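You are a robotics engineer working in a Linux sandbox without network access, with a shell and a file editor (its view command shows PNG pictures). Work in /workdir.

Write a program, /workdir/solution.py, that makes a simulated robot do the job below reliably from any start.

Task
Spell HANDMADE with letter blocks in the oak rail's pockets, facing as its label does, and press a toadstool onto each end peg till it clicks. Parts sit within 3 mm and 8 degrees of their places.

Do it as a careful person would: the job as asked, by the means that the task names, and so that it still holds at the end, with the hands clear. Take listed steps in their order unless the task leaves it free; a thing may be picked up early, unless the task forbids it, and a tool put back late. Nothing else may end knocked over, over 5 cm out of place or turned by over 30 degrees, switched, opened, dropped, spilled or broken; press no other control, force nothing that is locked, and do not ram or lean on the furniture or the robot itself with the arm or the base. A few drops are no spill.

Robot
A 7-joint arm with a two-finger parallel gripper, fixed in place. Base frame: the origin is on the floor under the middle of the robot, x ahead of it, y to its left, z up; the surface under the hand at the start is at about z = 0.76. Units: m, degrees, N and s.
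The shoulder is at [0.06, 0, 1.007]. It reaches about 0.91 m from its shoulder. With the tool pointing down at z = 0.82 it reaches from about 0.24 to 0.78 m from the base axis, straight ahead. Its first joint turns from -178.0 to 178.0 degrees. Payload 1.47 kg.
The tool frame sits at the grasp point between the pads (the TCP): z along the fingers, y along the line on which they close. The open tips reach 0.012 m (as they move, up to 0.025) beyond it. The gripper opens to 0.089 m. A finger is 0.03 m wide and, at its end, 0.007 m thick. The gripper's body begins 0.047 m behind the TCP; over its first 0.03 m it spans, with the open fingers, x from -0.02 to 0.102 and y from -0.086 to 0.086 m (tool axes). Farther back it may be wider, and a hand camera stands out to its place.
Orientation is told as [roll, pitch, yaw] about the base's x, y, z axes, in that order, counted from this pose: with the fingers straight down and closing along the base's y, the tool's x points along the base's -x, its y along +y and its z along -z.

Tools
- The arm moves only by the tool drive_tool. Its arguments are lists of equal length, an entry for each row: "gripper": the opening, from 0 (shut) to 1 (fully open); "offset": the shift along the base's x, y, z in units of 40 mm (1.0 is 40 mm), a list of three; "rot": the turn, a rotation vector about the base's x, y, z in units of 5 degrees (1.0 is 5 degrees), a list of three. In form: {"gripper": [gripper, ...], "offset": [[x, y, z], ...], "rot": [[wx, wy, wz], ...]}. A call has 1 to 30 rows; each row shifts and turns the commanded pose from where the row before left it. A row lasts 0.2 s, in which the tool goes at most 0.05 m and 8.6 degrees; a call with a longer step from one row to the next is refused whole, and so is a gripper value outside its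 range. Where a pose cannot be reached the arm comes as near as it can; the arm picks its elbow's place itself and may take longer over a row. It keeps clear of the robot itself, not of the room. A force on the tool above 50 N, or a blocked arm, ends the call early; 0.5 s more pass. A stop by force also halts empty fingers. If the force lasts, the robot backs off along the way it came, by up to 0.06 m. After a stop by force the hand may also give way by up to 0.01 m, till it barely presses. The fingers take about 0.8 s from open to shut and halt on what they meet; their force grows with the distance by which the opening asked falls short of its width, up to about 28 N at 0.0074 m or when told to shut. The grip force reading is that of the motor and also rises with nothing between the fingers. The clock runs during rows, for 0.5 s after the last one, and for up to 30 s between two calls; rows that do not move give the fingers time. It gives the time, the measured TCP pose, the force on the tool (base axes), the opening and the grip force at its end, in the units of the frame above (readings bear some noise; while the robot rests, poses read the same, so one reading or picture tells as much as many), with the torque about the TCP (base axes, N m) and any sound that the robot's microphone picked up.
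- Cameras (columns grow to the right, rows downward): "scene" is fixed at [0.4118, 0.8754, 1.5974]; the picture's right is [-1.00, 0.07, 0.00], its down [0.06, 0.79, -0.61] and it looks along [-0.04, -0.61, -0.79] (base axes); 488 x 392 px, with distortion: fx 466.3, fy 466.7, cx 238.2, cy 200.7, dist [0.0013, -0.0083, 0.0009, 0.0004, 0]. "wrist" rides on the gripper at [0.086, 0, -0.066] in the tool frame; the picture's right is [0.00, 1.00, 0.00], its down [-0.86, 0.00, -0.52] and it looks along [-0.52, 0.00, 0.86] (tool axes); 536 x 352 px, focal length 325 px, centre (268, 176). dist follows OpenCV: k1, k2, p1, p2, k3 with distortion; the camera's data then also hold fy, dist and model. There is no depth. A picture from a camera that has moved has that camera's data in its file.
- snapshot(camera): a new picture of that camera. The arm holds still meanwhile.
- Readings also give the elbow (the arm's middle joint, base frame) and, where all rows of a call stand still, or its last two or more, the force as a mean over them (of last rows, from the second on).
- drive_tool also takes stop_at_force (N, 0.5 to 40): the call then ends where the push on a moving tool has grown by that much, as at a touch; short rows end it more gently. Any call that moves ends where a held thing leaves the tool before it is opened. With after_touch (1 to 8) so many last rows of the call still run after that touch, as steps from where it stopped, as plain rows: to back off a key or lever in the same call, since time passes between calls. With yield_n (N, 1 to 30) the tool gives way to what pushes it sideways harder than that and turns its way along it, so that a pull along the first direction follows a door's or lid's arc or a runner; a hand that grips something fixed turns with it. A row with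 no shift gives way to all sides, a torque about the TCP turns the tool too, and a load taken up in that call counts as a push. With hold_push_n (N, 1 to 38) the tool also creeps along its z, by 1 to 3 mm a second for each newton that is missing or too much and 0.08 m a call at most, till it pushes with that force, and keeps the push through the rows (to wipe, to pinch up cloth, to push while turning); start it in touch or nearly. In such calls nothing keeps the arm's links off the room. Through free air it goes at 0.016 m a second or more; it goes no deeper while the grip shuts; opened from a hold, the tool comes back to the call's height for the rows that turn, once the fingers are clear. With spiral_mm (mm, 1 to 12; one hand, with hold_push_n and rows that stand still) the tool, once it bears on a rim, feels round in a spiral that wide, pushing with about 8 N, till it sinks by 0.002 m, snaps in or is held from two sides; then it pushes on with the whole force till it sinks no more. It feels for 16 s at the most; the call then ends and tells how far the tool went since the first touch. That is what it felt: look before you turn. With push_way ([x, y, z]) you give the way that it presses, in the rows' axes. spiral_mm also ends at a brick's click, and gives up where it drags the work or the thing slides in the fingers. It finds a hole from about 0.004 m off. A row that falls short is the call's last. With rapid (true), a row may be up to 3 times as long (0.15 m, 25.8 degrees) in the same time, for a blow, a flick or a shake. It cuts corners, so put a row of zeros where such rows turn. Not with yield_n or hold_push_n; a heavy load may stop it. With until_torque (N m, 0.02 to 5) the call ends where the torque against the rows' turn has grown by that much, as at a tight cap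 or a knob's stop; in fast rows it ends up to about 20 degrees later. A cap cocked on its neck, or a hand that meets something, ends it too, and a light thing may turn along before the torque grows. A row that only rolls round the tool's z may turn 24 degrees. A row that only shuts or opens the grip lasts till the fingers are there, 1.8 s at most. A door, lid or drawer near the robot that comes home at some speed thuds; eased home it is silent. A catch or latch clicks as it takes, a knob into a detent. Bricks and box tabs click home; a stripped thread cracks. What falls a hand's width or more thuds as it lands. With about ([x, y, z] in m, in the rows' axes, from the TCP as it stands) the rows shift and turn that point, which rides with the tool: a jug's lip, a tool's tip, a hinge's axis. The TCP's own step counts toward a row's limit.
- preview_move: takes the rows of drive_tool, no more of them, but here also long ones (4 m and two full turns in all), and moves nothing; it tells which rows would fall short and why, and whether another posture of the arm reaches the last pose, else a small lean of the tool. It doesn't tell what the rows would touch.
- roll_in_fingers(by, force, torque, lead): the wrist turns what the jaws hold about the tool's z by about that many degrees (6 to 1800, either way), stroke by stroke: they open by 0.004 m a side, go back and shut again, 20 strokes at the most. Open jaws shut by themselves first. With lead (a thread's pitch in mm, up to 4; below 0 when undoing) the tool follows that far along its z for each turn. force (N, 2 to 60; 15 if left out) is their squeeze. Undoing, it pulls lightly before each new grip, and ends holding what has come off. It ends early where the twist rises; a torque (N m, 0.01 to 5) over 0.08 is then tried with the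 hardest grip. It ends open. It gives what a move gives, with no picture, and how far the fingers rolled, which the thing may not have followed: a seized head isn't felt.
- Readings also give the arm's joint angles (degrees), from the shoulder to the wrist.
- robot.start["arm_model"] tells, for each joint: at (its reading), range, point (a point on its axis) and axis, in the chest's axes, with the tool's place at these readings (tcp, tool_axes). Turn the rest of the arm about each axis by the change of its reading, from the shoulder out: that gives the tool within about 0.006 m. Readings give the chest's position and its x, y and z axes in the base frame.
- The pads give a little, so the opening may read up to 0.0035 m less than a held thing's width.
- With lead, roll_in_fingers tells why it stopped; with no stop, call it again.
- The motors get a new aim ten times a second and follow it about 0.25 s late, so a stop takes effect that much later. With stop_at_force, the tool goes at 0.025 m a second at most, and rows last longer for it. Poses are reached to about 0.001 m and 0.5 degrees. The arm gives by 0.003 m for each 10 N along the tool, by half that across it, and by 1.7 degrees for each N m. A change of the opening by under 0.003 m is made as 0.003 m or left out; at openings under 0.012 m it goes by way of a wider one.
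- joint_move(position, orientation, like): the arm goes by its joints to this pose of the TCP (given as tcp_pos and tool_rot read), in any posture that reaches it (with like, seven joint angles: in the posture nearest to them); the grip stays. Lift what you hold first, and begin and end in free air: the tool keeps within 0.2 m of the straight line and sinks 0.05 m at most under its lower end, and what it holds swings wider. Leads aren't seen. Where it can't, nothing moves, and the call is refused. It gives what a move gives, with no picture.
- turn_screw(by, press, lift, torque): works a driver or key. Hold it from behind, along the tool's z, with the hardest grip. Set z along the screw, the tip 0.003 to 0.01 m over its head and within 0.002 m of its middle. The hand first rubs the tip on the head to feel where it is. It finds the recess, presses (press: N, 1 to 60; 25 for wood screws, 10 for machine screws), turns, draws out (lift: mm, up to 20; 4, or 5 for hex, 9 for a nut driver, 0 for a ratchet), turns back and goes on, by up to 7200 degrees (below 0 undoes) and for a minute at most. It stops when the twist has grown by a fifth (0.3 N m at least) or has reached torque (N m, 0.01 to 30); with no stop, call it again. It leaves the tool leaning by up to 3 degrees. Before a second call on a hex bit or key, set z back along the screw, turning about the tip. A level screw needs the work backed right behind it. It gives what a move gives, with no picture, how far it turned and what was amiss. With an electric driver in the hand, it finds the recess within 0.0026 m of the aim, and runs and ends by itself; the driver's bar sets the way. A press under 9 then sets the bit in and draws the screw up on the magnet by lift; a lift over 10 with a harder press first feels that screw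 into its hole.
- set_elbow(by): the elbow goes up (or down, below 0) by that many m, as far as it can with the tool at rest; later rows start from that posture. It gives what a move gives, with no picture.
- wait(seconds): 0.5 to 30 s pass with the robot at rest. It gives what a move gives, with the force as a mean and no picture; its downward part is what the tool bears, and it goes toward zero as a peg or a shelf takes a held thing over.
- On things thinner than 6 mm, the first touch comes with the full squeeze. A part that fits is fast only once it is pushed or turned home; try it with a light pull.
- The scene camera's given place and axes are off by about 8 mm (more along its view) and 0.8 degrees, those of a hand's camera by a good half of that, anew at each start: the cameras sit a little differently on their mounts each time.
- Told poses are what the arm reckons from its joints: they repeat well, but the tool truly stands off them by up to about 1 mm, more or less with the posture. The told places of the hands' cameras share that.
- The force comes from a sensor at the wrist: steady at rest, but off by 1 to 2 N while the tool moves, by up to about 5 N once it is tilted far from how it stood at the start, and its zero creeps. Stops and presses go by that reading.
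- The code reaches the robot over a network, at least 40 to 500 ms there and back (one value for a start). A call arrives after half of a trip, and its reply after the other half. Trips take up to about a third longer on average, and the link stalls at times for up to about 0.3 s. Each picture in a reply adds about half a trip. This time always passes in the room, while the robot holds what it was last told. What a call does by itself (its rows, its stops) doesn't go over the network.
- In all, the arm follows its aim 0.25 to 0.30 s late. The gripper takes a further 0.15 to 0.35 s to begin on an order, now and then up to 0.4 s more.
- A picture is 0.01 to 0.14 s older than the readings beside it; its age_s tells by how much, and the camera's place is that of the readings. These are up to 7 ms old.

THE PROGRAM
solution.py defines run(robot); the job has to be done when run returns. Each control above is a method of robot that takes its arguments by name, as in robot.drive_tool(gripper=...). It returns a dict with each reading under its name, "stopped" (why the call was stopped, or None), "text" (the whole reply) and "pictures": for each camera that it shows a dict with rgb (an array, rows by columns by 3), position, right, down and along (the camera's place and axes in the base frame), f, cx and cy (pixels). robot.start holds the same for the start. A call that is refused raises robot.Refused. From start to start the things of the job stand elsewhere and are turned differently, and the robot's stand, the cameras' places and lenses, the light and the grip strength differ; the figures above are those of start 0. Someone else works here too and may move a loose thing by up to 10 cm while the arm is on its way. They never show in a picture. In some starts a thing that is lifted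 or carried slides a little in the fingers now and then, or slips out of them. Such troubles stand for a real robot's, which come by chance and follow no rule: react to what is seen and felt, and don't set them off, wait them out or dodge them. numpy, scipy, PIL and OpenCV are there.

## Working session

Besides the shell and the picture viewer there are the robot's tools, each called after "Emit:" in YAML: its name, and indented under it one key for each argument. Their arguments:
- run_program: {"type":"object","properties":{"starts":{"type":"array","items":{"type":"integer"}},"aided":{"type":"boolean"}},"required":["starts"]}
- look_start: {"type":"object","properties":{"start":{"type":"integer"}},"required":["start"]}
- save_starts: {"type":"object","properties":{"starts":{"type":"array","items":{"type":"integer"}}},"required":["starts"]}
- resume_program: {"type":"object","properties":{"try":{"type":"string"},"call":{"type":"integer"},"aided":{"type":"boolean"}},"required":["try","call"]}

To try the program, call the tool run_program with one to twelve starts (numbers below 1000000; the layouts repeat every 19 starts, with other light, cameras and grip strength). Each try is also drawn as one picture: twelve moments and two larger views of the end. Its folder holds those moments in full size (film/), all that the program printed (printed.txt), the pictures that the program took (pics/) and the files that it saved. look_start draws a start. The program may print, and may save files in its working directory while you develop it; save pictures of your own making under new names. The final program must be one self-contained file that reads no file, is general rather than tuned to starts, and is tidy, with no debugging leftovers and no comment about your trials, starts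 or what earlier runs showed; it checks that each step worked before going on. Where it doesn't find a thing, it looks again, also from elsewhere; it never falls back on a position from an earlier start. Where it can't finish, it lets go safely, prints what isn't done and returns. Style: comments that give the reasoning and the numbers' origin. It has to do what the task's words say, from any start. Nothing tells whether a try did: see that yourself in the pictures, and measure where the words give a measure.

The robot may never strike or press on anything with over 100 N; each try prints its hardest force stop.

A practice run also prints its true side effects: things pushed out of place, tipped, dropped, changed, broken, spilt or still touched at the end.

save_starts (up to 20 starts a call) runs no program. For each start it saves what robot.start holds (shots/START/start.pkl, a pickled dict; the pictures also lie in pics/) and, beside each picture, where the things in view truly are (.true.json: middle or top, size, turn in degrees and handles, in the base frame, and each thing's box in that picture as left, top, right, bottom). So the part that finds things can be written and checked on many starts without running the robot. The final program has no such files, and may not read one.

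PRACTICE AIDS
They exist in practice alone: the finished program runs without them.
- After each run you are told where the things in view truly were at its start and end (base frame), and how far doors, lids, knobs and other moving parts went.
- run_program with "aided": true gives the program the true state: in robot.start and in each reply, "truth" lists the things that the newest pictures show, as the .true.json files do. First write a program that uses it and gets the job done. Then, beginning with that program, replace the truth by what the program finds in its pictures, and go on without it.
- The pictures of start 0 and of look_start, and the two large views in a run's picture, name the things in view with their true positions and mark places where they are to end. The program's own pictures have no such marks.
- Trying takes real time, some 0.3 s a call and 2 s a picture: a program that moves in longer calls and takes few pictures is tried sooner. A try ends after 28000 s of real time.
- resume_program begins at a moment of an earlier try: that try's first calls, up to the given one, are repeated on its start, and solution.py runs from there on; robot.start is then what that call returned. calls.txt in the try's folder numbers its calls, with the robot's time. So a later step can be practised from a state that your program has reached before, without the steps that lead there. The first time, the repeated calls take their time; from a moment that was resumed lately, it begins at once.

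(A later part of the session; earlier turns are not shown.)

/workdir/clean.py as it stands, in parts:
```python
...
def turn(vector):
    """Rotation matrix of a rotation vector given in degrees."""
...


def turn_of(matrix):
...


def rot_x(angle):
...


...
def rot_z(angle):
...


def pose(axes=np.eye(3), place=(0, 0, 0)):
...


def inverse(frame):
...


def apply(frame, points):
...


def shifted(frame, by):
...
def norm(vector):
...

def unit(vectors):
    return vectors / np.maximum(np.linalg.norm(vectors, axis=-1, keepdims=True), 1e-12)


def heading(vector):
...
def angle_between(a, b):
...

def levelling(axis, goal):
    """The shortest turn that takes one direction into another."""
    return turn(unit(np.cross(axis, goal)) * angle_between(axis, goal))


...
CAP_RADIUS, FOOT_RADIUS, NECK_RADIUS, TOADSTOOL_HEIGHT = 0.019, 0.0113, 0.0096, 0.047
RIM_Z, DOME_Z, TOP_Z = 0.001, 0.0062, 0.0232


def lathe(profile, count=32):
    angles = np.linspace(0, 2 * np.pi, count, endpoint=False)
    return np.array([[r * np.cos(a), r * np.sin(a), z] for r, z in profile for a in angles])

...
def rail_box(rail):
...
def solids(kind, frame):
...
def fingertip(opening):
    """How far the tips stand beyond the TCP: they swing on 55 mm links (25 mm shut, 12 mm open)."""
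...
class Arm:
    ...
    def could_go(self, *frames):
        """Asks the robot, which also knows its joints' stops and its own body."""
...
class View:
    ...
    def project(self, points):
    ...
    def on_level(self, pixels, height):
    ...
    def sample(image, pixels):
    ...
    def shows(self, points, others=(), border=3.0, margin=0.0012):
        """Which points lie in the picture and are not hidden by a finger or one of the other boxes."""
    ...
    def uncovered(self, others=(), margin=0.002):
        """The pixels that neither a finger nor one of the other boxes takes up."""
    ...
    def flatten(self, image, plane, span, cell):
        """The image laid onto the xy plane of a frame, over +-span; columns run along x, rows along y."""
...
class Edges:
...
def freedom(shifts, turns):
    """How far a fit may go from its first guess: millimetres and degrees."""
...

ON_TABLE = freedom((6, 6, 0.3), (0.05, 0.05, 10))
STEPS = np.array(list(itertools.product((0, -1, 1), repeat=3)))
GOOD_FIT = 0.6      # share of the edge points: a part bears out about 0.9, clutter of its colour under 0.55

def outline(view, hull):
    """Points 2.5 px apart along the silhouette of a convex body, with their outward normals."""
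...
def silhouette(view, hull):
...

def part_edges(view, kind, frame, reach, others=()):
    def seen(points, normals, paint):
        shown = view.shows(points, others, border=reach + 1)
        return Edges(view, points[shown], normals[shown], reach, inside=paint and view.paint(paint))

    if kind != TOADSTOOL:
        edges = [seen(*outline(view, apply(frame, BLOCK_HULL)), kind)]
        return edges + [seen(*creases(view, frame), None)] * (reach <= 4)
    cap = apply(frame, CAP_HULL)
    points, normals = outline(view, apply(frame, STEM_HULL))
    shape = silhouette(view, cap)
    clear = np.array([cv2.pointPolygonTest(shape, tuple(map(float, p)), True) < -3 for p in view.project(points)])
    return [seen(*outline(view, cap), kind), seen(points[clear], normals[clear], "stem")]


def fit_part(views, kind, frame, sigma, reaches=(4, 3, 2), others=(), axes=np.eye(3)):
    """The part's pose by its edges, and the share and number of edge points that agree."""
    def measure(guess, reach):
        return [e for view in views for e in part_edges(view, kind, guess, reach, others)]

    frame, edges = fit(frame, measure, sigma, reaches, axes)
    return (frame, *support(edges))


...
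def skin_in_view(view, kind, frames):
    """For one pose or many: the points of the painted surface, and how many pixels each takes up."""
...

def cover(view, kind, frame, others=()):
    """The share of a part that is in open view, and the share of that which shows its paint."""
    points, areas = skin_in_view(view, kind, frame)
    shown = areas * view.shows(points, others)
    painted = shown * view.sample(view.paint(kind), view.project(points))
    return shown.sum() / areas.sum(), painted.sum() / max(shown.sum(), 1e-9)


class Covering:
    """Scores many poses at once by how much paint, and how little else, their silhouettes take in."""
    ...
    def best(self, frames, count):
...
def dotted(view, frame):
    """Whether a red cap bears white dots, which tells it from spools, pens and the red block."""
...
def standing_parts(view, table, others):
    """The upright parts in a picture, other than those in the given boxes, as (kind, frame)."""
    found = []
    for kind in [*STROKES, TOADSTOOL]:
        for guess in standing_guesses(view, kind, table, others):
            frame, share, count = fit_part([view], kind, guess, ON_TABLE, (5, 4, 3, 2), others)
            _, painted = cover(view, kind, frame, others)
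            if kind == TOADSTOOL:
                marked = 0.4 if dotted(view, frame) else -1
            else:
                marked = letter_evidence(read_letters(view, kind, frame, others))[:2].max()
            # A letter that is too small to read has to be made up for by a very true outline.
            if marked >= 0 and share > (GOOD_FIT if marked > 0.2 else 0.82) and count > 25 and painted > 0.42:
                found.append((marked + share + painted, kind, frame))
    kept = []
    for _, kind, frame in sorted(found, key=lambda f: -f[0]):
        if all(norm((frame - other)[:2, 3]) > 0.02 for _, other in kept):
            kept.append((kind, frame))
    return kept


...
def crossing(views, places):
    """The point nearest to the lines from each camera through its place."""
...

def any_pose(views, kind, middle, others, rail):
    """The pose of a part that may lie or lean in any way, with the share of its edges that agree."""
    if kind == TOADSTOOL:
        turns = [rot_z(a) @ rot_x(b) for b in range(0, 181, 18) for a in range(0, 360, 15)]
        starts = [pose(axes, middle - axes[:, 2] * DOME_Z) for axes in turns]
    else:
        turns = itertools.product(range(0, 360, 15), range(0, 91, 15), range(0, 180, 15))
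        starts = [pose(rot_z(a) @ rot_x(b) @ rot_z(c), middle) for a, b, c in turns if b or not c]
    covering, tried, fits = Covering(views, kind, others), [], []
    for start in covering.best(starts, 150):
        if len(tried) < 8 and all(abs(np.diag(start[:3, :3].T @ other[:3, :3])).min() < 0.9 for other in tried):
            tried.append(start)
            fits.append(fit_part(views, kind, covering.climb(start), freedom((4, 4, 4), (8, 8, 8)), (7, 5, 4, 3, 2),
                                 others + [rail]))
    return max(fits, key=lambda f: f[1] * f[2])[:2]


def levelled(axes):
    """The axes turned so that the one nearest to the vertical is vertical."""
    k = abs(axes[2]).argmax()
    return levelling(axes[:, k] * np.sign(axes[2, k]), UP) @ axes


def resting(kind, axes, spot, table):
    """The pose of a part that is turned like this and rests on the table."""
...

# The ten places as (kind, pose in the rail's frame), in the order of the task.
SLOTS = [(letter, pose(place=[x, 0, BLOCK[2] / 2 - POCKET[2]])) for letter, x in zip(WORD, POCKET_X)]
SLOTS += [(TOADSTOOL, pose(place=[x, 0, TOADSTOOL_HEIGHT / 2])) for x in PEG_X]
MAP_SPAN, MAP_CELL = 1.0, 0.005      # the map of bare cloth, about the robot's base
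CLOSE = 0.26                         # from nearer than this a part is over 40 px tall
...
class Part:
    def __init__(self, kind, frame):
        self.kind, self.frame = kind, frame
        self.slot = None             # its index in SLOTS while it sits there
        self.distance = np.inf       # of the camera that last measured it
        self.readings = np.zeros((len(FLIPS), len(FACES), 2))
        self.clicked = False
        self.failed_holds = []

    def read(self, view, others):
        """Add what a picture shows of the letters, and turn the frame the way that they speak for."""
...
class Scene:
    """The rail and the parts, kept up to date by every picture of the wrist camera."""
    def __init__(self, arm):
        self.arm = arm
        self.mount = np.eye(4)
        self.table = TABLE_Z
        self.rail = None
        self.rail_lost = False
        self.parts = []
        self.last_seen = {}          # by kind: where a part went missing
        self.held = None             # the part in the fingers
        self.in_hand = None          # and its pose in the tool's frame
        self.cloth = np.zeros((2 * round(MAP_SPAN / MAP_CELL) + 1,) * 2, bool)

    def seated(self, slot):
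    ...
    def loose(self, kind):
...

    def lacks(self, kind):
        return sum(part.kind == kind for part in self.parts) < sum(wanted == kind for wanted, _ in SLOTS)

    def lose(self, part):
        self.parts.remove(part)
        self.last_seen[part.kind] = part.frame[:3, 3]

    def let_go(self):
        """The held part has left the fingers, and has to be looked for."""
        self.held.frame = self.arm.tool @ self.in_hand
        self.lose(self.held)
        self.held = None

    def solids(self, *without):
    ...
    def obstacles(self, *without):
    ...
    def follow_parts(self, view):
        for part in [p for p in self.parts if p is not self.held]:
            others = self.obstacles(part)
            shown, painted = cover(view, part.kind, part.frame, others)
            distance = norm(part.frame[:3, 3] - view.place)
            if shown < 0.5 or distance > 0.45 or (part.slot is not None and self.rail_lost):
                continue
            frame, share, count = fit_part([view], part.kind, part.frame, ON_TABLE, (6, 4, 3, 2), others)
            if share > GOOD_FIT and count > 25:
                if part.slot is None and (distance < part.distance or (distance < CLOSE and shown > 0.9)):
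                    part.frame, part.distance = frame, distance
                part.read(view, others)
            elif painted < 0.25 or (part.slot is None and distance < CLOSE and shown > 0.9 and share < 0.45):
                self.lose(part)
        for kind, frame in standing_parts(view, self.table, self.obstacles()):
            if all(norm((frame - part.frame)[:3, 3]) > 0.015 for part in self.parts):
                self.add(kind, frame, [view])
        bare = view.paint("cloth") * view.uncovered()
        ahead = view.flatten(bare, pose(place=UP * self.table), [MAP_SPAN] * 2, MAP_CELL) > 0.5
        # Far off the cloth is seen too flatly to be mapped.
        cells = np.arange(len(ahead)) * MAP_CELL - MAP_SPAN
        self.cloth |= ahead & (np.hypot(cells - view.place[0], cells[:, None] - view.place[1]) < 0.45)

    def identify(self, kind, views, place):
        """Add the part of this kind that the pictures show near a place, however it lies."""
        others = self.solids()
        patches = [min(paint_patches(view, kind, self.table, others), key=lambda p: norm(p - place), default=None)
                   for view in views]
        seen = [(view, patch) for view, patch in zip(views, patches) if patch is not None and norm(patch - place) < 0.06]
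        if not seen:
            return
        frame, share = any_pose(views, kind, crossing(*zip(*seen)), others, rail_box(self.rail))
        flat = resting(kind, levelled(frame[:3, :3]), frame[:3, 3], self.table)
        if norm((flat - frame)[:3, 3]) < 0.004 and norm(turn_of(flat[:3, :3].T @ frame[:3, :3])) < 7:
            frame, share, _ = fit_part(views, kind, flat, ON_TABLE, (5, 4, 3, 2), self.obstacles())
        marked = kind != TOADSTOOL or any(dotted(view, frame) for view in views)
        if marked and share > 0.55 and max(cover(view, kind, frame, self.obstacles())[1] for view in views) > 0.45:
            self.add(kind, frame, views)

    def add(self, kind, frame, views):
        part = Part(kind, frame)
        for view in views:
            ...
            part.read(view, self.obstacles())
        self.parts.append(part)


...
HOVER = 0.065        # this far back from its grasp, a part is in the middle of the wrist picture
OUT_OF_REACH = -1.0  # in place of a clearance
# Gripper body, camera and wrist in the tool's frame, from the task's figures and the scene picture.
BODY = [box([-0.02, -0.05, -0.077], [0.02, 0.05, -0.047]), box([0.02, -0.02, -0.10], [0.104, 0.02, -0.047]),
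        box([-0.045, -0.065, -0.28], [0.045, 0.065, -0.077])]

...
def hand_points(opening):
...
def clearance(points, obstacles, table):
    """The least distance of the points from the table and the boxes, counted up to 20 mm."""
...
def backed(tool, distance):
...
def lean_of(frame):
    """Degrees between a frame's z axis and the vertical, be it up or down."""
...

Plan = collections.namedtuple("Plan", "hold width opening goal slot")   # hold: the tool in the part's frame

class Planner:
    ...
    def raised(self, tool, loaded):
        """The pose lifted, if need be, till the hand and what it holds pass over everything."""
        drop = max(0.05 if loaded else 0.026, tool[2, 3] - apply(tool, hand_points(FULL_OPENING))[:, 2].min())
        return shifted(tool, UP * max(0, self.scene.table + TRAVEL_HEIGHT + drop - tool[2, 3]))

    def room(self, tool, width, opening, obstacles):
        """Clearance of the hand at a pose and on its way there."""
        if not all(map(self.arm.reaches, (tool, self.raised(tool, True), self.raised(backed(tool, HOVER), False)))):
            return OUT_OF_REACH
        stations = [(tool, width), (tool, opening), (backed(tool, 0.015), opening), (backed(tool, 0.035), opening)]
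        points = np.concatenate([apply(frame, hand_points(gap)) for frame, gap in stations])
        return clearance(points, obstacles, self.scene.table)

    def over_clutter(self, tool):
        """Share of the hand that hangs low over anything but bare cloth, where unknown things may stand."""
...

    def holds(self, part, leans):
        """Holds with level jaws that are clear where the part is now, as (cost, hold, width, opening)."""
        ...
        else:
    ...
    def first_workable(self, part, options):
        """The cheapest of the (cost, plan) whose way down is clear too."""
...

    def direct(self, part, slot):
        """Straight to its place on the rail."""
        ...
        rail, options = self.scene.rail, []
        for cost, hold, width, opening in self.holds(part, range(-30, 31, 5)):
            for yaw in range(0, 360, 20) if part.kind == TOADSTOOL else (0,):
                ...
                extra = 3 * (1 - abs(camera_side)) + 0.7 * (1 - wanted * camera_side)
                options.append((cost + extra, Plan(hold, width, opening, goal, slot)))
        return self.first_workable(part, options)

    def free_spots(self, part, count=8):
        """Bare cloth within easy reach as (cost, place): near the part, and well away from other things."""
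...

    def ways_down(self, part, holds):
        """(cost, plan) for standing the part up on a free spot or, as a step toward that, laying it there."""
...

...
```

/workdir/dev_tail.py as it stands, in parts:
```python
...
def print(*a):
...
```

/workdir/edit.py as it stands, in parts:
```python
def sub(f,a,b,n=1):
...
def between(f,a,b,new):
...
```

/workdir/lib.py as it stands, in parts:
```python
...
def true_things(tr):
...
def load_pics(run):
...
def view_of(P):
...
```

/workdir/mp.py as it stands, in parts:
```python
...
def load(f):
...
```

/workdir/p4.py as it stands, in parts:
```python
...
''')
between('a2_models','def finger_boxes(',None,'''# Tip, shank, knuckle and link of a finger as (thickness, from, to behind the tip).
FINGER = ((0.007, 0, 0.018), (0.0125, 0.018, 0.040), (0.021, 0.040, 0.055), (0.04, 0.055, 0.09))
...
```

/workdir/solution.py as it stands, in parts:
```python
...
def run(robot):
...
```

```bash
cd /workdir; cp -r src src_015; cat edit.py; python3 - <<'E'
from edit import *
between('e_parts','    cap = apply(frame, CAP_HULL)\n    points, normals = outline(view, apply(frame, STEM_HULL))','def fit_part(','''    # Seen from above its rim the cap hides some of the stem; from below it is the other way round.
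    bodies = [(apply(frame, CAP_HULL), kind), (apply(frame, STEM_HULL), "stem")]
    (near, near_paint), (far, far_paint) = bodies[::-1] if from_below(view, frame) else bodies
    points, normals = outline(view, far)
    clear = beside(view, near, points, 3)
    return [seen(*outline(view, near), near_paint), seen(points[clear], normals[clear], far_paint)]


''')
sub('e_parts','''def part_edges(''','''def beside(view, hull, points, gap):
    """Which points are seen at least so many pixels outside a body's silhouette."""
    shape = silhouette(view, hull)
    return np.array([cv2.pointPolygonTest(shape, tuple(map(float, p)), True) < -gap for p in view.project(points)])


def from_below(view, toadstool):
    return apply(inverse(toadstool), view.place)[2] < RIM_Z


def part_edges(''')
sub('e_parts','''    points, areas = skin_in_view(view, kind, frame)
    shown = areas * view.shows(points, others)
''','''    points, areas = skin_in_view(view, kind, frame)
    if kind == TOADSTOOL and from_below(view, frame):
        areas = areas * beside(view, apply(frame, STEM_HULL), points, 0)
    shown = areas * view.shows(points, others)
''')
sub('e_parts','return shown.sum() / areas.sum(),','return shown.sum() / max(areas.sum(), 1e-9),')
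E
cat > t25.py <<'E'
"""replay identify on the examine pairs of runs"""
from lib import *
import os,re
from multiprocessing import Pool
def pairs(run):
    kind=None;out=[];cur=None
    for l in open('runs/%s/log.txt'%run):
        if l.startswith('FILL'): kind=l.split()[2]
        if l.startswith(' EXAMINE'): cur=[]
        elif cur is not None and l.startswith('  PIC'):
            cur.append(int(l.split()[1]))
            if len(cur)==2: out.append((kind,cur)); cur=None
        elif cur is not None and l.startswith((' PICK','FILL','PRINT')): cur=None
    return out
def one(run):
    P=load_pics(run);res=[];seen=[]
    for kind,ns in pairs(run):
        p=P[ns[-1]]; views=[view_of(P[n]) for n in ns]
        place=crossing(views,[v.on_level(v.size/2,0.78) for v in views])
        if any(k==kind and norm(place-q)<0.015 for k,q in seen): continue
        seen.append((kind,place))
        sc=Scene(None); sc.rail=p['rail']; sc.table=p['rail'][2,3]-0.04
        for k,f,s,h in p['parts']: q=Part(k,f); q.slot=s; sc.parts.append(q)
        n=len(sc.parts); t0=time.time()
        info={}
        global fit_part
        sc.identify(kind,views,place)
        T=sorted([(norm(f[:3,3]-place),t) for k,f,t in true_things(p['truth']) if k==kind and 'tilt' in t],key=lambda a:a[0])
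        true=T and T[0][0]<0.04
        got=sc.parts[n:] and sc.parts[-1]
        res.append('%s %s %s %s got=%s %s %s %.1fs'%(run[4:],ns,kind[:4],('TRUE tilt %d'%T[0][1]['tilt']) if true else 'false',bool(got),
            (np.round((got.frame[:3,3]-T[0][1]['centre'])*1000,1),round(angle_between(got.frame[:3,2],UP))) if got and T else '',np.round(getattr(sc,'numbers',[]),2),time.time()-t0))
    return res
if __name__=='__main__':
    runs=[r for r in sorted(os.listdir('runs')) if r.startswith(tuple(sys.argv[1:]))]
    print(*sorted(sum(Pool(2).map(one,runs),[]),key=lambda s:('false' in s,s.split()[3])),sep='\n')
E
python3 - <<'E'
from edit import *
between('f_scene','        flat = resting(kind, levelled','    def add(','''        flat = resting(kind, levelled(frame[:3, :3]), frame[:3, 3], self.table)
        if norm((flat - frame)[:3, 3]) < 0.003 and norm(turn_of(flat[:3, :3].T @ frame[:3, :3])) < 7:
            frame, share, _ = fit_part(views, kind, flat, ON_TABLE, (5, 4, 3, 2), self.obstacles())
        painted = [cover(view, kind, frame, self.obstacles())[1] for view in views]
        self.numbers = [share, *painted, *[cover(view, "stem", frame, self.obstacles())[1] for view in views], any(dotted(view, frame) for view in views), angle_between(frame[:3,2],UP)]
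        if share > 0.55 and max(painted) > 0.45:
            self.add(kind, frame, views)

''')
E
time python3 t25.py 015 011_start35
```

```text
def sub(f,a,b,n=1):
    f='/workdir/src/'+f.replace('.py','')+'.py' if not f.startswith('/') else f
    s=open(f).read(); assert s.count(a)>=1,(f,a); assert n==0 or s.count(a)==n,(f,a,s.count(a)); open(f,'w').write(s.replace(a,b))
def between(f,a,b,new):
    f='/workdir/src/'+f.replace('.py','')+'.py' if not f.startswith('/') else f
    s=open(f).read(); i=s.index(a); j=s.index(b,i+1) if b else len(s); open(f,'w').write(s[:i]+new+s[j:])
start8 [101, 102] A TRUE tilt 90 got=True (array([0.3, 0.1, 0.2]), 90) [ 0.88  0.9   0.91  0.    0.    0.   89.99] 0.5s
start35 [48, 49] D TRUE tilt 90 got=True (array([ 1. , -0.2, -0.1]), 90) [ 0.94  0.84  0.84  0.11  0.06  0.   89.99] 0.6s
start35 [52, 53] D TRUE tilt 90 got=True (array([ 1.2,  0.5, -0.2]), 90) [ 0.92  0.86  0.81  0.03  0.    0.   90.01] 0.5s
start10 [78, 79] H TRUE tilt 90 got=True (array([-1.2, -0.1,  0.3]), 90) [ 0.98  0.9   0.89  0.    0.04  0.   90.  ] 0.6s
start10 [156, 157] H TRUE tilt 0 got=False  [ 0.42  0.76  1.    0.    0.    0.   75.99] 0.5s
start12 [51, 52] H TRUE tilt 90 got=True (array([ 0.4, -1. , -0.1]), 90) [ 0.91  0.47  0.85  0.13  0.06  0.   89.99] 0.5s
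start13 [51, 52] H TRUE tilt 90 got=True (array([-1.1,  1.1,  0.6]), 90) [ 0.96  0.72  0.93  0.    0.    0.   89.98] 0.6s
start2 [51, 52] H TRUE tilt 91 got=True (array([ 1.7, -2.3, -0.1]), 90) [ 0.87  0.72  0.76  0.32  0.33  0.   89.99] 0.5s
start4 [51, 52] H TRUE tilt 90 got=True (array([ 0.4, -0.4, -0.2]), 90) [ 0.99  0.75  0.8   0.07  0.06  0.   90.01] 0.5s
start4 [57, 58] H TRUE tilt 90 got=True (array([ 0.8, -0.6,  0.4]), 90) [ 0.97  0.8   0.73  0.07  0.1   0.   90.01] 0.5s
start8 [68, 69] H TRUE tilt 90 got=True (array([0.5, 0.3, 0.3]), 90) [ 0.9   0.5   0.87  0.01  0.01  0.   90.02] 0.5s
start10 [16, 17] toad TRUE tilt 180 got=True (array([-0.8, -0.2, -0.1]), 179) [  0.87   0.89   0.91   0.98   0.98   0.   179.42] 0.5s
start12 [16, 17] toad TRUE tilt 180 got=True (array([ 0.5, -1.6,  0.4]), 179) [  0.68   0.92   0.8    0.3    0.34   0.   179.05] 0.5s
start13 [16, 17] toad TRUE tilt 180 got=True (array([-1.3,  0.3,  0.6]), 179) [  0.83   0.86   0.9    0.99   0.99   0.   179.4 ] 0.5s
start2 [16, 17] toad TRUE tilt 135 got=True (array([ 2.1, -1.7, -0.1]), 136) [  0.9    0.9    0.91   0.99   1.     0.   136.1 ] 0.5s
start4 [16, 17] toad TRUE tilt 122 got=True (array([ 0.5, -0.1,  0.5]), 120) [  0.86   0.93   0.83   1.     0.99   1.   119.62] 0.5s
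start4 [21, 22] toad TRUE tilt 180 got=True (array([ 1. , -0.4,  0.5]), 180) [  0.79   0.97   0.9    1.     0.99   0.   179.68] 0.5s
start8 [16, 17] toad TRUE tilt 180 got=True (array([-0.3,  0.5,  0.8]), 179) [  0.86   0.92   0.91   0.98   0.99   0.   178.92] 0.5s
start10 [123, 124] A false got=True (array([-0.5, -0.1,  0.5]), 0) [0.94 0.89 0.84 0.   0.23 1.   0.24] 0.5s
start10 [126, 127] A false got=False  [ 0.41  0.    0.77  0.    0.    1.   27.62] 0.5s
start10 [128, 129] A false got=False  [ 0.43  0.31  0.61  0.29  0.22  0.   78.21] 0.5s
start10 [131, 132] A false got=False  [] 0.0s
start10 [138, 139] A false got=False  [] 0.0s
start10 [141, 142] A false got=True (array([-0.5, -0.4,  0.2]), 1) [0.81 0.71 0.85 0.   0.16 0.   0.58] 0.5s
start10 [158, 159] H false got=False  [0.56 0.31 0.38 0.   0.05 0.   6.76] 0.5s
start10 [167, 168] H false got=False  [ 0.43  0.34  0.48  0.15  0.08  0.   27.55] 0.5s
start10 [170, 171] H false got=True (array([-15. ,  14.1,   6.3]), 85) [ 0.62  0.71  0.64  0.16  0.17  1.   85.11] 0.5s
start10 [25, 26] toad false got=False  [  0.42   0.5    0.49   0.58   0.76   0.   168.5 ] 0.5s
start10 [41, 42] toad false got=False  [ 0.49  0.36  0.52  0.    0.    0.   33.42] 0.5s
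start10 [67, 68] toad false got=False  [  0.41   0.27   0.43   0.64   0.49   1.   101.9 ] 0.5s
start10 [117, 118] toad false got=False  [  0.42   0.27   0.49   0.39   0.37   1.   128.27] 0.5s
start12 [19, 20] toad false got=False  [  0.37   0.64   0.61   0.32   0.76   0.   133.82] 0.5s
start12 [27, 28] toad false got=False  [ 0.46  0.33  0.54  0.02  0.    0.   62.5 ] 0.5s
start13 [25, 26] toad false got=False  [  0.34   0.45   0.53   0.62   0.68   0.   160.67] 0.5s
start13 [30, 31] toad false got=False  [ 0.35  0.3   0.37  0.56  0.85  1.   51.22] 0.5s
start2 [18, 19] toad false got=False  [  0.34   0.47   0.45   0.86   0.85   0.   166.39] 0.5s
start2 [30, 31] toad false got=False  [ 0.34  0.42  0.54  0.94  0.41  1.   54.12] 0.5s
start4 [30, 31] toad false got=False  [ 0.39  0.35  0.4   0.85  0.83  0.   69.17] 0.4s
start4 [32, 33] toad false got=False  [  0.36   0.53   0.42   0.42   0.73   0.   159.99] 0.5s
start4 [82, 83] toad false got=False  [  0.23   0.34   0.11   0.37   0.3    0.   102.49] 0.4s
start4 [151, 152] toad false got=False  [  0.37   0.46   0.4    0.73   0.71   1.   157.81] 0.4s
start8 [25, 26] toad false got=False  [  0.39   0.42   0.47   0.43   0.91   0.   159.12] 0.4s
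start8 [33, 34] toad false got=False  [ 0.46  0.43  0.57  0.02  0.05  1.   59.45] 0.5s
real	0m12.981s
user	0m24.184s
sys	0m0.465s
```

```bash
cd /workdir; grep -c GONE runs/014*/log.txt runs/011*/log.txt | tr '\n' ' '; grep GONE runs/014*/log.txt | cut -c1-120; cat > t26.py <<'E'
"""hover pictures: how well is the part to be picked confirmed"""
from lib import *
import os,re
from multiprocessing import Pool
def one(run):
    P=load_pics(run);out=[];cur=None
    for l in open('runs/%s/log.txt'%run):
        if l.startswith(' PICK'): cur=l.split()[1]
        elif cur and l.startswith('  PIC'):
            n=int(l.split()[1]);p=P[n];v=view_of(p)
            c=[(norm(f[:3,3]-apply(p['tool'],[0,0,0.08])),i) for i,(k,f,s,h) in enumerate(p['parts']) if k==cur]
            i=min(c)[1];k,f,_,_=p['parts'][i]
            others=[rail_box(p['rail'])]+[s for j,(k2,f2,_,_) in enumerate(p['parts']) if j!=i for s in solids(k2,f2)]
            fr,share,count=fit_part([v],k,f,ON_TABLE,(6,4,3,2),others); shown,painted=cover(v,k,fr,others)
            out.append((share,count,shown,painted,k,run,n));cur=None
    return out
if __name__=='__main__':
    runs=[r for r in sorted(os.listdir('runs')) if r.startswith(tuple(sys.argv[1:]))]
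    R=sum(Pool(2).map(one,runs),[]); t=np.array([r[:4] for r in R]); print(len(t)); print(np.percentile(t,[0,2,10,50],axis=0))
    for r in R:
        if r[0]<0.75 or r[2]<0.9 or r[3]<0.55: print(np.round(r[:4],2),*r[4:])
E
python3 t26.py 014 015
```

```text
runs/014_start19/log.txt:0 runs/014_start20/log.txt:0 runs/014_start24/log.txt:0 runs/014_start25/log.txt:0 runs/014_start37/log.txt:0 runs/014_start38/log.txt:0 runs/014_start44/log.txt:0 runs/014_start56/log.txt:0 runs/014_start63/log.txt:0 runs/014_start75/log.txt:0 runs/014_start82/log.txt:0 runs/014_start94/log.txt:0 runs/011_start21/log.txt:0 runs/011_start23/log.txt:0 runs/011_start25/log.txt:0 runs/011_start26/log.txt:0 runs/011_start28/log.txt:0 runs/011_start29/log.txt:0 runs/011_start30/log.txt:0 runs/011_start31/log.txt:0 runs/011_start33/log.txt:0 runs/011_start35/log.txt:1 runs/011_start36/log.txt:0 runs/011_start37/log.txt:1 208
[[  0.28  28.     0.8    0.16]
 [  0.75  81.14   1.     0.55]
 [  0.84  91.7    1.     0.74]
 [  0.93 111.     1.     0.88]]
[ 0.74 83.    1.    0.61] D 014_start20 33
[ 0.7  76.    1.    0.82] toadstool 014_start25 61
[ 0.28 28.    1.    0.16] toadstool 015_start10 39
[ 0.9  85.    0.8   0.89] A 015_start10 208
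[  0.87 123.     1.     0.52] H 015_start12 139
[  0.88 106.     1.     0.42] H 015_start4 59
[ 0.75 94.    1.    0.89] A 015_start4 179
[ 0.47 43.    1.    0.25] toadstool 015_start8 30
```

```bash
cd /workdir; python3 - <<'E'
from edit import *
# ---- seeing
sub('e_parts','''            if marked >= 0 and share > (GOOD_FIT if marked > 0.2 else 0.82) and count > 25 and painted > 0.42:
                found.append((marked + share + painted, kind, frame))''','''            if marked >= 0 and share > (GOOD_FIT if marked > 0.2 else 0.82) and count > 25 and painted > plain:
                found.append((marked + share + painted, kind, frame))''')
sub('e_parts','''    for kind in [*STROKES, TOADSTOOL]:
        for guess''','''    for kind in [*STROKES, TOADSTOOL]:
        plain = 0.57 if kind == TOADSTOOL else 0.42      # letters take up more of the paint than dots do
        for guess''')
between('e_parts','def any_pose(','def levelled(','''def any_pose(views, kind, middle, others, rail):
    """The pose of a part that may lie or lean in any way, with the share of its edges that agree."""
    if kind == TOADSTOOL:
        turns = [rot_z(a) @ rot_x(b) for b in range(0, 181, 18) for a in range(0, 360, 15)]
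        starts = [pose(axes, middle - axes[:, 2] * DOME_Z) for axes in turns]
    else:
        turns = itertools.product(range(0, 360, 15), range(0, 91, 15), range(0, 180, 15))
        starts = [pose(rot_z(a) @ rot_x(b) @ rot_z(c), middle) for a, b, c in turns if b or not c]
    covering, tried = Covering(views, kind, others), []
    for start in covering.best(starts, 150):
        if len(tried) < 8 and all(abs(np.diag(start[:3, :3].T @ other[:3, :3])).min() < 0.9 for other in tried):
            tried.append(start)
    # It may also have come down in a pocket or on a peg, where the rail hides some of it.
    seats = [rail @ seat for _, seat in SLOTS if norm((rail @ seat)[:3, 3] - middle) < 0.045]
    fits = [fit_part(views, kind, guess, TUMBLED, (7, 5, 4, 3, 2), others + [rail_box(rail)])
            for guess in [*map(covering.climb, tried), *seats]]
    return max(fits, key=lambda f: f[1] * f[2])[:2]


''')
sub('e_parts','''ON_TABLE = freedom((6, 6, 0.3), (0.05, 0.05, 10))
''','''ON_TABLE = freedom((6, 6, 0.3), (0.05, 0.05, 10))
TUMBLED = freedom((4, 4, 4), (8, 8, 8))
''')
sub('f_scene','''# The ten places as (kind, pose in the rail's frame), in the order of the task.
SLOTS = [(letter, pose(place=[x, 0, BLOCK[2] / 2 - POCKET[2]])) for letter, x in zip(WORD, POCKET_X)]
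SLOTS += [(TOADSTOOL, pose(place=[x, 0, TOADSTOOL_HEIGHT / 2])) for x in PEG_X]
''','')
sub('a2_models','''RIM_Z, DOME_Z, TOP_Z = 0.001, 0.0062, 0.0232
''','''RIM_Z, DOME_Z, TOP_Z = 0.001, 0.0062, 0.0232

# The ten places as (kind, pose in the rail's frame), in the order of the task.
SLOTS = [(letter, pose(place=[x, 0, BLOCK[2] / 2 - POCKET[2]])) for letter, x in zip(WORD, POCKET_X)]
SLOTS += [(TOADSTOOL, pose(place=[x, 0, TOADSTOOL_HEIGHT / 2])) for x in PEG_X]
''')
sub('a_head','''def unit(''','''def unit(''')
sub('a_head','''def levelling(''','''def turn_between(a, b):
    """Degrees by which one frame is turned against another."""
    return norm(turn_of(a[:3, :3].T @ b[:3, :3]))


def levelling(''')
# ---- scene
sub('f_scene','''        self.clicked = False
        self.failed_holds = []
''','''        self.seen_in = None          # the last view that bore it out
        self.clicked = False
''')
sub('f_scene','''        self.last_seen = {}          # by kind: where a part went missing
''','''        self.strays = []             # (kind, place) of parts that have gone missing and not been looked for yet
        self.failed_grasps = []      # tool poses, since the last grasp that worked
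''')
between('f_scene','    def lacks(','    def let_go(','''    def lacks(self, kind):
        return sum(part.kind == kind for part in self.parts) < max(1, sum(wanted == kind for wanted, _ in SLOTS))

    def lose(self, part):
        self.parts.remove(part)
        self.strays.append((part.kind, part.frame[:3, 3]))

''')
between('f_scene','''                part.read(view, others)
            elif painted''','''        for kind, frame in standing_parts''','''                part.seen_in = view
                part.read(view, others)
            elif part.slot is not None:
                # Something unknown may lean over it; it is gone only if what lies behind it shows.
                if painted < 0.25 and sum(cover(view, part.kind, part.frame, others, paint)[1]
                                          for paint in ("wood", "cloth")) > 0.4:
                    self.lose(part)
            elif painted < 0.25 or (distance < CLOSE and shown > 0.9 and share < 0.45):
                self.lose(part)
''')
sub('e_parts','''def cover(view, kind, frame, others=()):
    """The share of a part that is in open view, and the share of that which shows its paint."""''','''def cover(view, kind, frame, others=(), paint=None):
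    """The share of a part that is in open view, and the share of that which shows its paint, or another."""''')
sub('e_parts','painted = shown * view.sample(view.paint(kind), view.project(points))','painted = shown * view.sample(view.paint(paint or kind), view.project(points))')
between('f_scene','        frame, share = any_pose(','XXXX' if 0 else '    def add(','''        frame, share = any_pose(views, kind, crossing(*zip(*seen)), others, self.rail)
        flat = resting(kind, levelled(frame[:3, :3]), frame[:3, 3], self.table)
        if norm((flat - frame)[:3, 3]) < 0.003 and turn_between(flat, frame) < 7:
            frame, share, _ = fit_part(views, kind, flat, ON_TABLE, (5, 4, 3, 2), self.obstacles())
        painted = max(cover(view, kind, frame, self.obstacles())[1] for view in views)
        if share > GOOD_FIT and painted > (0.65 if kind == TOADSTOOL else 0.45):
            self.add(kind, frame, views)

''')
sub('f_scene','''        self.parts.append(part)
''','''        # It may be in its place already; a toadstool that hasn't clicked stands up to 3 mm higher.
        for slot, (wanted, seat) in enumerate(SLOTS):
            off = inverse(self.rail @ seat) @ part.frame
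            if wanted == kind and not self.seated(slot) and norm(off[:3, 3]) < 0.004 and off[2, 2] > 0.995:
                part.slot = slot
        self.parts.append(part)
''')
# ---- planner
between('g_plan','    def room(','XXXX' if 0 else '    def over_clutter','''    def room(self, tool, width, opening, obstacles):
        """Clearance of the hand at a pose and on its way there."""
        if not all(map(self.arm.reaches, (tool, self.raised(tool, True), self.raised(backed(tool, HOVER), False)))):
            return OUT_OF_REACH
        stations = [(tool, width)] + [(backed(tool, distance), opening) for distance in (0, 0.015, 0.035, HOVER)]
        points = np.concatenate([apply(frame, hand_points(gap)) for frame, gap in stations])
        return clearance(points, obstacles, self.scene.table)

''')
between('g_plan','    def holds(','    def direct(','''    def grasps(self, part, leans, offsets):
        """Tool poses with the pads on the part and the tips off the table, as (cost, tool, width)."""
        axes, middle = part.frame[:3, :3], part.frame[:3, 3]
        if part.kind == TOADSTOOL:
            # The cap's drum is the only part that the pads can take from above.
            slanted = lean_of(part.frame) > 10
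            level = unit(np.cross(UP, axes[:, 2])) if slanted else axes[:, 0]
            closings = [(turn(axes[:, 2] * a) @ level, 2 * CAP_RADIUS, middle + 0.003 * axes[:, 2])
                        for a in range(0, 360, 180 if slanted else 20)]
        else:
            # The pads take the half that is to be the upper one, so the tips stay clear of the rail.
            upper = middle + 0.0135 * (axes[:, 2] if axes[2, 2] > -0.5 else UP)
            closings = [(side * axes[:, k], BLOCK[k], middle if k == 2 else upper) for k in range(3) for side in (1, -1)]
        for (closing, width, pad), lean, (x, z) in itertools.product(closings, leans, offsets):
            if abs(closing[2]) > 0.65:
                continue
            along = turn(closing * lean) @ unit(closing * closing[2] - UP)
            tool = pose(np.column_stack([np.cross(closing, along), closing, along]), pad - PAD * along)
            # 2.5 mm nearer to the camera, a block's far edge is in the picture too.
            tool = tool @ pose(place=[x - 0.0025 * (part.kind != TOADSTOOL), 0, z])
            tool = shifted(tool, UP * max(0, self.scene.table + 0.004 - lowest(tool, width)))
            across, _, ahead = apply(inverse(tool), pad)
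            if abs(across) < 0.012 and ahead < fingertip(width) - 0.005:
                yield lean_of(tool) / 10 + 300 * np.hypot(x, z), tool, width

    def holds(self, part, grasps):
        """Those of the grasps that are clear where the part is now, as (cost, hold, width, opening)."""
        obstacles, found = self.scene.obstacles(part), []
        for cost, tool, width in grasps:
            # Something unseen may be in the way: another lean is tried first, then another pair of faces.
            failed = [other for other in self.scene.failed_grasps
                      if norm((tool - other)[:3, 3]) < 0.025 and abs(tool[:3, 1] @ other[:3, 1]) > 0.9]
            if len(failed) >= 3:
                continue
            cost += 10 * self.over_clutter(tool) + sum(1 + 2 * (turn_between(tool, other) < 8) for other in failed)
            # 8 mm of play on each side, or less where the neighbours stand close.
            for play in (0.016, 0.012, 0.008):
                room = self.room(tool, width, width + play, obstacles)
                if room > 0.002:
                    tight = (0.016 - play) * 200 + 500 * max(0, 0.007 - room)
                    found.append((cost + tight, inverse(part.frame) @ tool, width, width + play))
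                if room > 0.007 or room == OUT_OF_REACH:
                    break
        return found

    def workable(self, part, options):
        """Of the (cost, plan), those whose way down is clear too, the cheapest first."""
        obstacles, refused = self.scene.obstacles(part), []
        for _, plan in sorted(options, key=lambda option: option[0]):
            ends = part.frame @ plan.hold, plan.goal @ plan.hold
            if any(norm((a - b)[:3, 3]) < 0.02 and turn_between(a, b) < 4 for a in ends for b in refused):
                continue
            if self.room(ends[1], plan.width, plan.width + 0.012, obstacles) < 0.002:
                continue
            # A leaning hand may bring the wrist to its stops, which only the robot itself knows well.
            for tool in ends:
                if lean_of(tool) > 12 and not self.arm.could_go(self.raised(tool, True), tool, backed(tool, HOVER)):
                    refused.append(tool)
                    break
            else:
                yield plan
            if len(refused) > 30:
                return

''')
sub('g_plan','self.holds(part, range(-30, 31, 5))','self.holds(part, self.grasps(part, range(-30, 31, 5), [(0, 0)]))')
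sub('g_plan','''                options.append((cost + extra, Plan(hold, width, opening, goal, slot)))
        return self.first_workable(part, options)''','''                options.append((cost + extra, Plan(hold, width, opening, goal, slot)))
        return next(self.workable(part, options), None)''')
between('g_plan','    def ways_down(',None,'''    def ways_down(self, part, holds, standing):
        """Plans for standing the part on a free spot, or else for laying it there."""
        rail_yaw, spots, options = heading(self.scene.rail[:3, 0]), self.free_spots(part), []
        for cost, hold, width, opening in holds:
            for axes in rests(part.kind, hold, width, standing):
                lean = lean_of(axes @ hold[:3, :3])
                for (spot_cost, spot), angle in itertools.product(spots, range(0, 360, 30)):
                    # Standing, it is best turned as it will be in the rail. Lying, it is best across the
                    # arm's reach: the wrist is then neither too near nor too far when the hand leans.
                    across = heading(spot - self.arm.shoulder) + 90 - heading(axes[:, 2])
                    goal = resting(part.kind, rot_z((rail_yaw if standing else across) + angle) @ axes, spot,
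                                   self.scene.table)
                    extra = spot_cost + lean / 10 + (1 if standing else 4) * abs(np.sin(np.radians(angle)))
                    options.append((cost + extra, Plan(hold, width, opening, goal, None)))
        return self.workable(part, options)

    def moves(self, part, standing):
        grasps = [(cost, tool, width) for cost, tool, width in self.grasps(part, range(-70, 71, 5), OFFSETS)
                  if rests(part.kind, inverse(part.frame) @ tool, width, standing)]
        return self.ways_down(part, sorted(self.holds(part, grasps), key=lambda hold: hold[0])[:80], standing)

    def detour(self, part):
        """A plan for standing the part on a free spot, or for laying it where that can be done next."""
        plan, here, dead_ends = next(self.moves(part, True), None), part.frame, []
        if plan or here[2, 2] > 0.9:
            return plan
        for plan in self.moves(part, False):
            if all(norm((plan.goal - other)[:3, 3]) > 0.02 or turn_between(plan.goal, other) > 45 for other in dead_ends):
                part.frame = plan.goal
                onward = next(self.moves(part, True), None)
                part.frame = here
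                if onward:
                    return plan
                dead_ends.append(plan.goal)
            if len(dead_ends) > 5:
                break
        return None

    def way_back(self):
        """Somewhere to put the held part down as it is held."""
        part, width = self.scene.held, round(self.arm.width, 3)
        held = [(0, inverse(self.scene.in_hand), width, width + 0.012)]
        return next(itertools.chain(self.ways_down(part, held, True), self.ways_down(part, held, False)), None)
''')
sub('g_plan','''Plan = collections''','''def lowest(tool, opening):
    return (hand_points(opening) @ tool[2, :3]).min() + tool[2, 3]


def rests(kind, hold, width, standing):
    """The ways in which a part can be put on the table with level jaws, as its axes up to a turn about the vertical."""
    closing = hold[:3, 1]
    if standing:
        ups = [UP]
    elif kind == TOADSTOOL:
        # It comes to lie on rim and foot, 71 degrees over; let go at 80 degrees it tips that way too.
        ups = [turn(unit(closing * [1, 1, 0]) * tilt) @ UP for tilt in (71, -71, 80, -80)]
    else:
        ups = [side * axis for axis in np.eye(3)[:2] for side in (1, -1)]
    turns = [levelling(up, UP) for up in ups if abs(up @ closing) < 0.2 and up @ hold[:3, 2] < -0.3]
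    return [axes for axes in turns if lowest(resting(kind, axes, (0, 0), 0) @ hold, width) > 0.002]


Plan = collections''')
sub('g_plan','''OUT_OF_REACH = -1.0  # in place of a clearance
''','''OUT_OF_REACH = -1.0  # in place of a clearance
# Shifts of the tool along its x and z for awkward grasps: off to one side, or with the very tips.
OFFSETS = ((0, 0), (0.007, 0), (-0.007, 0), (0, -0.007))
''')
sub('g_plan','tool[2, 3] - apply(tool, hand_points(FULL_OPENING))[:, 2].min())','tool[2, 3] - lowest(tool, FULL_OPENING))')
E
cat > t27.py <<'E'
"""offline planning: t27.py run:pic:kind ..."""
from lib import *
class FakeRobot:
    start=pickle.load(open('/workdir/shots/1/start.pkl','rb'))
    Refused=Exception
def job_at(run,n):
    P=load_pics(run); job=Job(FakeRobot()); sc=job.scene; p=P[n]
    sc.rail=p['rail']; sc.table=sc.rail[2,3]-0.04; sc.mount=p['mount']
    for q in P[2:13]+P[max(13,n-4):n]:
        q['mount']=p['mount']; v=view_of(q); bare=v.paint('cloth')*v.uncovered()
        ahead=v.flatten(bare,pose(place=UP*sc.table),[MAP_SPAN]*2,MAP_CELL)>0.5
        cells=np.arange(len(ahead))*MAP_CELL-MAP_SPAN
        sc.cloth|=ahead&(np.hypot(cells-v.place[0],cells[:,None]-v.place[1])<0.45)
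    for k,f,s,h in p['parts']: q=Part(k,f); q.slot=s; sc.parts.append(q)
    job.arm.could_go=lambda *a: True
    return job,P
def chain(job,part):
    for step in range(4):
        t0=time.time(); plan=job.planner.detour(part)
        if not plan: print('   none %.1fs'%(time.time()-t0)); return False
        a,b=part.frame@plan.hold,plan.goal@plan.hold
        print('   tilt %.0f->%.0f lean %.0f->%.0f cam %+.1f w %.3f/%.3f pad %s low %.1f %.1f goal %s %.1fs'%(angle_between(part.frame[:3,2],UP),angle_between(plan.goal[:3,2],UP),lean_of(a),lean_of(b),a[2,0],plan.width,plan.opening,
           np.round(inverse(plan.hold)[:3,3]*1000),(lowest(a,plan.width)-job.scene.table)*1000,(lowest(b,plan.width)-job.scene.table)*1000,plan.goal[:2,3],time.time()-t0))
        part.frame=plan.goal
        if part.frame[2,2]>0.9: return True
if __name__=='__main__':
  for a in sys.argv[1:]:
    run,n,kind=a.split(':'); n=int(n); job,P=job_at('015_start'+run,n); sc=job.scene
    if kind=='T':
        kind=TOADSTOOL; views=[view_of(P[n-1]),view_of(P[n])]
        sc.identify(kind,views,crossing(views,[v.on_level(v.size/2,0.78) for v in views]))
    part=min(sc.loose(kind),key=lambda p:p.frame[2,2]); print(a,part.frame[:3,3],part.frame[:3,2])
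    chain(job,part)
E
python3 t27.py 2:55:H 8:72:H 12:53:H 12:59:H 13:53:H 13:62:H 10:17:T 12:17:T 13:17:T 2:17:T 4:17:T 4:22:T 8:17:T
```

```text
2:55:H [0.43 0.41 0.77] [-0.58 -0.82 -0.  ]
   tilt 90->90 lean 0->0 cam +0.0 w 0.050/0.066 pad [ 3. -0. 16.] low 4.0 3.8 goal [0.58 0.29] 1.0s
   tilt 90->0 lean 55->35 cam +0.8 w 0.034/0.050 pad [-3. -0. 30.] low 4.0 19.1 goal [0.58 0.29] 0.1s
8:72:H [0.33 0.47 0.78] [ 0.76 -0.65 -0.  ]
   tilt 90->90 lean 0->0 cam -0.0 w 0.050/0.066 pad [ 2. -0. 10.] low 4.4 3.9 goal [0.18 0.36] 2.1s
   tilt 90->0 lean 45->45 cam +0.7 w 0.022/0.038 pad [ 5.  0. 27.] low 4.0 7.0 goal [0.15 0.33] 0.3s
12:53:H [0.26 0.42 0.78] [-0.28 -0.96 -0.  ]
   tilt 90->90 lean 0->0 cam -0.0 w 0.022/0.038 pad [16.  0. 12.] low 4.0 3.7 goal [0.19 0.42] 1.9s
   tilt 90->0 lean 30->60 cam -0.5 w 0.022/0.038 pad [-6. -0. 23.] low 4.0 15.6 goal [0.19 0.42] 0.4s
12:59:H [0.19 0.42 0.78] [-0.3  -0.96 -0.  ]
   tilt 90->90 lean 0->0 cam -0.0 w 0.050/0.066 pad [ 2. -0. 10.] low 4.1 3.9 goal [0.19 0.42] 1.9s
   tilt 90->0 lean 30->60 cam -0.5 w 0.022/0.038 pad [-6.  0. 23.] low 4.0 15.6 goal [0.19 0.42] 0.4s
13:53:H [0.45 0.58 0.77] [-0.01  1.    0.  ]
   tilt 90->90 lean 0->0 cam -0.0 w 0.050/0.066 pad [ 2. -0. 16.] low 4.0 3.9 goal [0.66 0.15] 0.8s
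   tilt 90->0 lean 55->35 cam +0.8 w 0.034/0.050 pad [-3.  0. 30.] low 4.0 19.1 goal [0.66 0.15] 0.1s
13:62:H [0.2  0.42 0.77] [-0.31 -0.95  0.  ]
   tilt 90->90 lean 0->0 cam -0.0 w 0.034/0.050 pad [16.  0. 18.] low 4.0 4.1 goal [0.47 0.2 ] 0.8s
   tilt 90->0 lean 55->35 cam +0.8 w 0.034/0.050 pad [-3.  0. 30.] low 4.0 19.1 goal [0.47 0.2 ] 0.1s
10:17:T [0.18 0.42 0.78] [-0.01  0.01 -1.  ]
   tilt 179->80 lean 30->69 cam -0.5 w 0.038/0.054 pad [-0. -0. 16.] low 4.0 2.0 goal [0.02 0.56] 1.0s
   tilt 80->0 lean 45->35 cam +0.7 w 0.038/0.054 pad [-2.  0. 17.] low 4.0 7.0 goal [0.02 0.56] 0.4s
12:17:T [0.1  0.52 0.78] [-0.02 -0.01 -1.  ]
   none 0.7s
13:17:T [0.2  0.57 0.78] [-0.01 -0.   -1.  ]
   tilt 179->80 lean 30->70 cam -0.5 w 0.038/0.054 pad [-1.  0. 16.] low 4.0 2.0 goal [0.12 0.56] 0.9s
   tilt 80->0 lean 45->35 cam +0.7 w 0.038/0.054 pad [-2. -0. 17.] low 4.0 7.0 goal [0.12 0.56] 0.4s
2:17:T [0.1  0.62 0.78] [-0.19  0.67 -0.72]
   tilt 136->80 lean 5->51 cam -0.1 w 0.038/0.054 pad [-2.  0. 15.] low 11.9 2.6 goal [0.04 0.62] 0.6s
   tilt 80->0 lean 15->65 cam -0.3 w 0.038/0.054 pad [-2.  0. 14.] low 4.0 7.3 goal [0.04 0.62] 0.4s
4:17:T [0.11 0.47 0.78] [ 0.58 -0.65 -0.49]
   none 0.5s
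4:22:T [0.35 0.34 0.78] [-0.   -0.01 -1.  ]
   none 0.6s
8:17:T [0.15 0.47 0.78] [-0.02  0.01 -1.  ]
   tilt 179->80 lean 30->69 cam -0.5 w 0.038/0.054 pad [-3. -0. 17.] low 4.0 4.6 goal [0.09 0.38] 1.3s
   tilt 80->0 lean 50->30 cam +0.8 w 0.038/0.054 pad [-3. -0. 16.] low 4.0 7.4 goal [0.13 0.35] 0.5s
```

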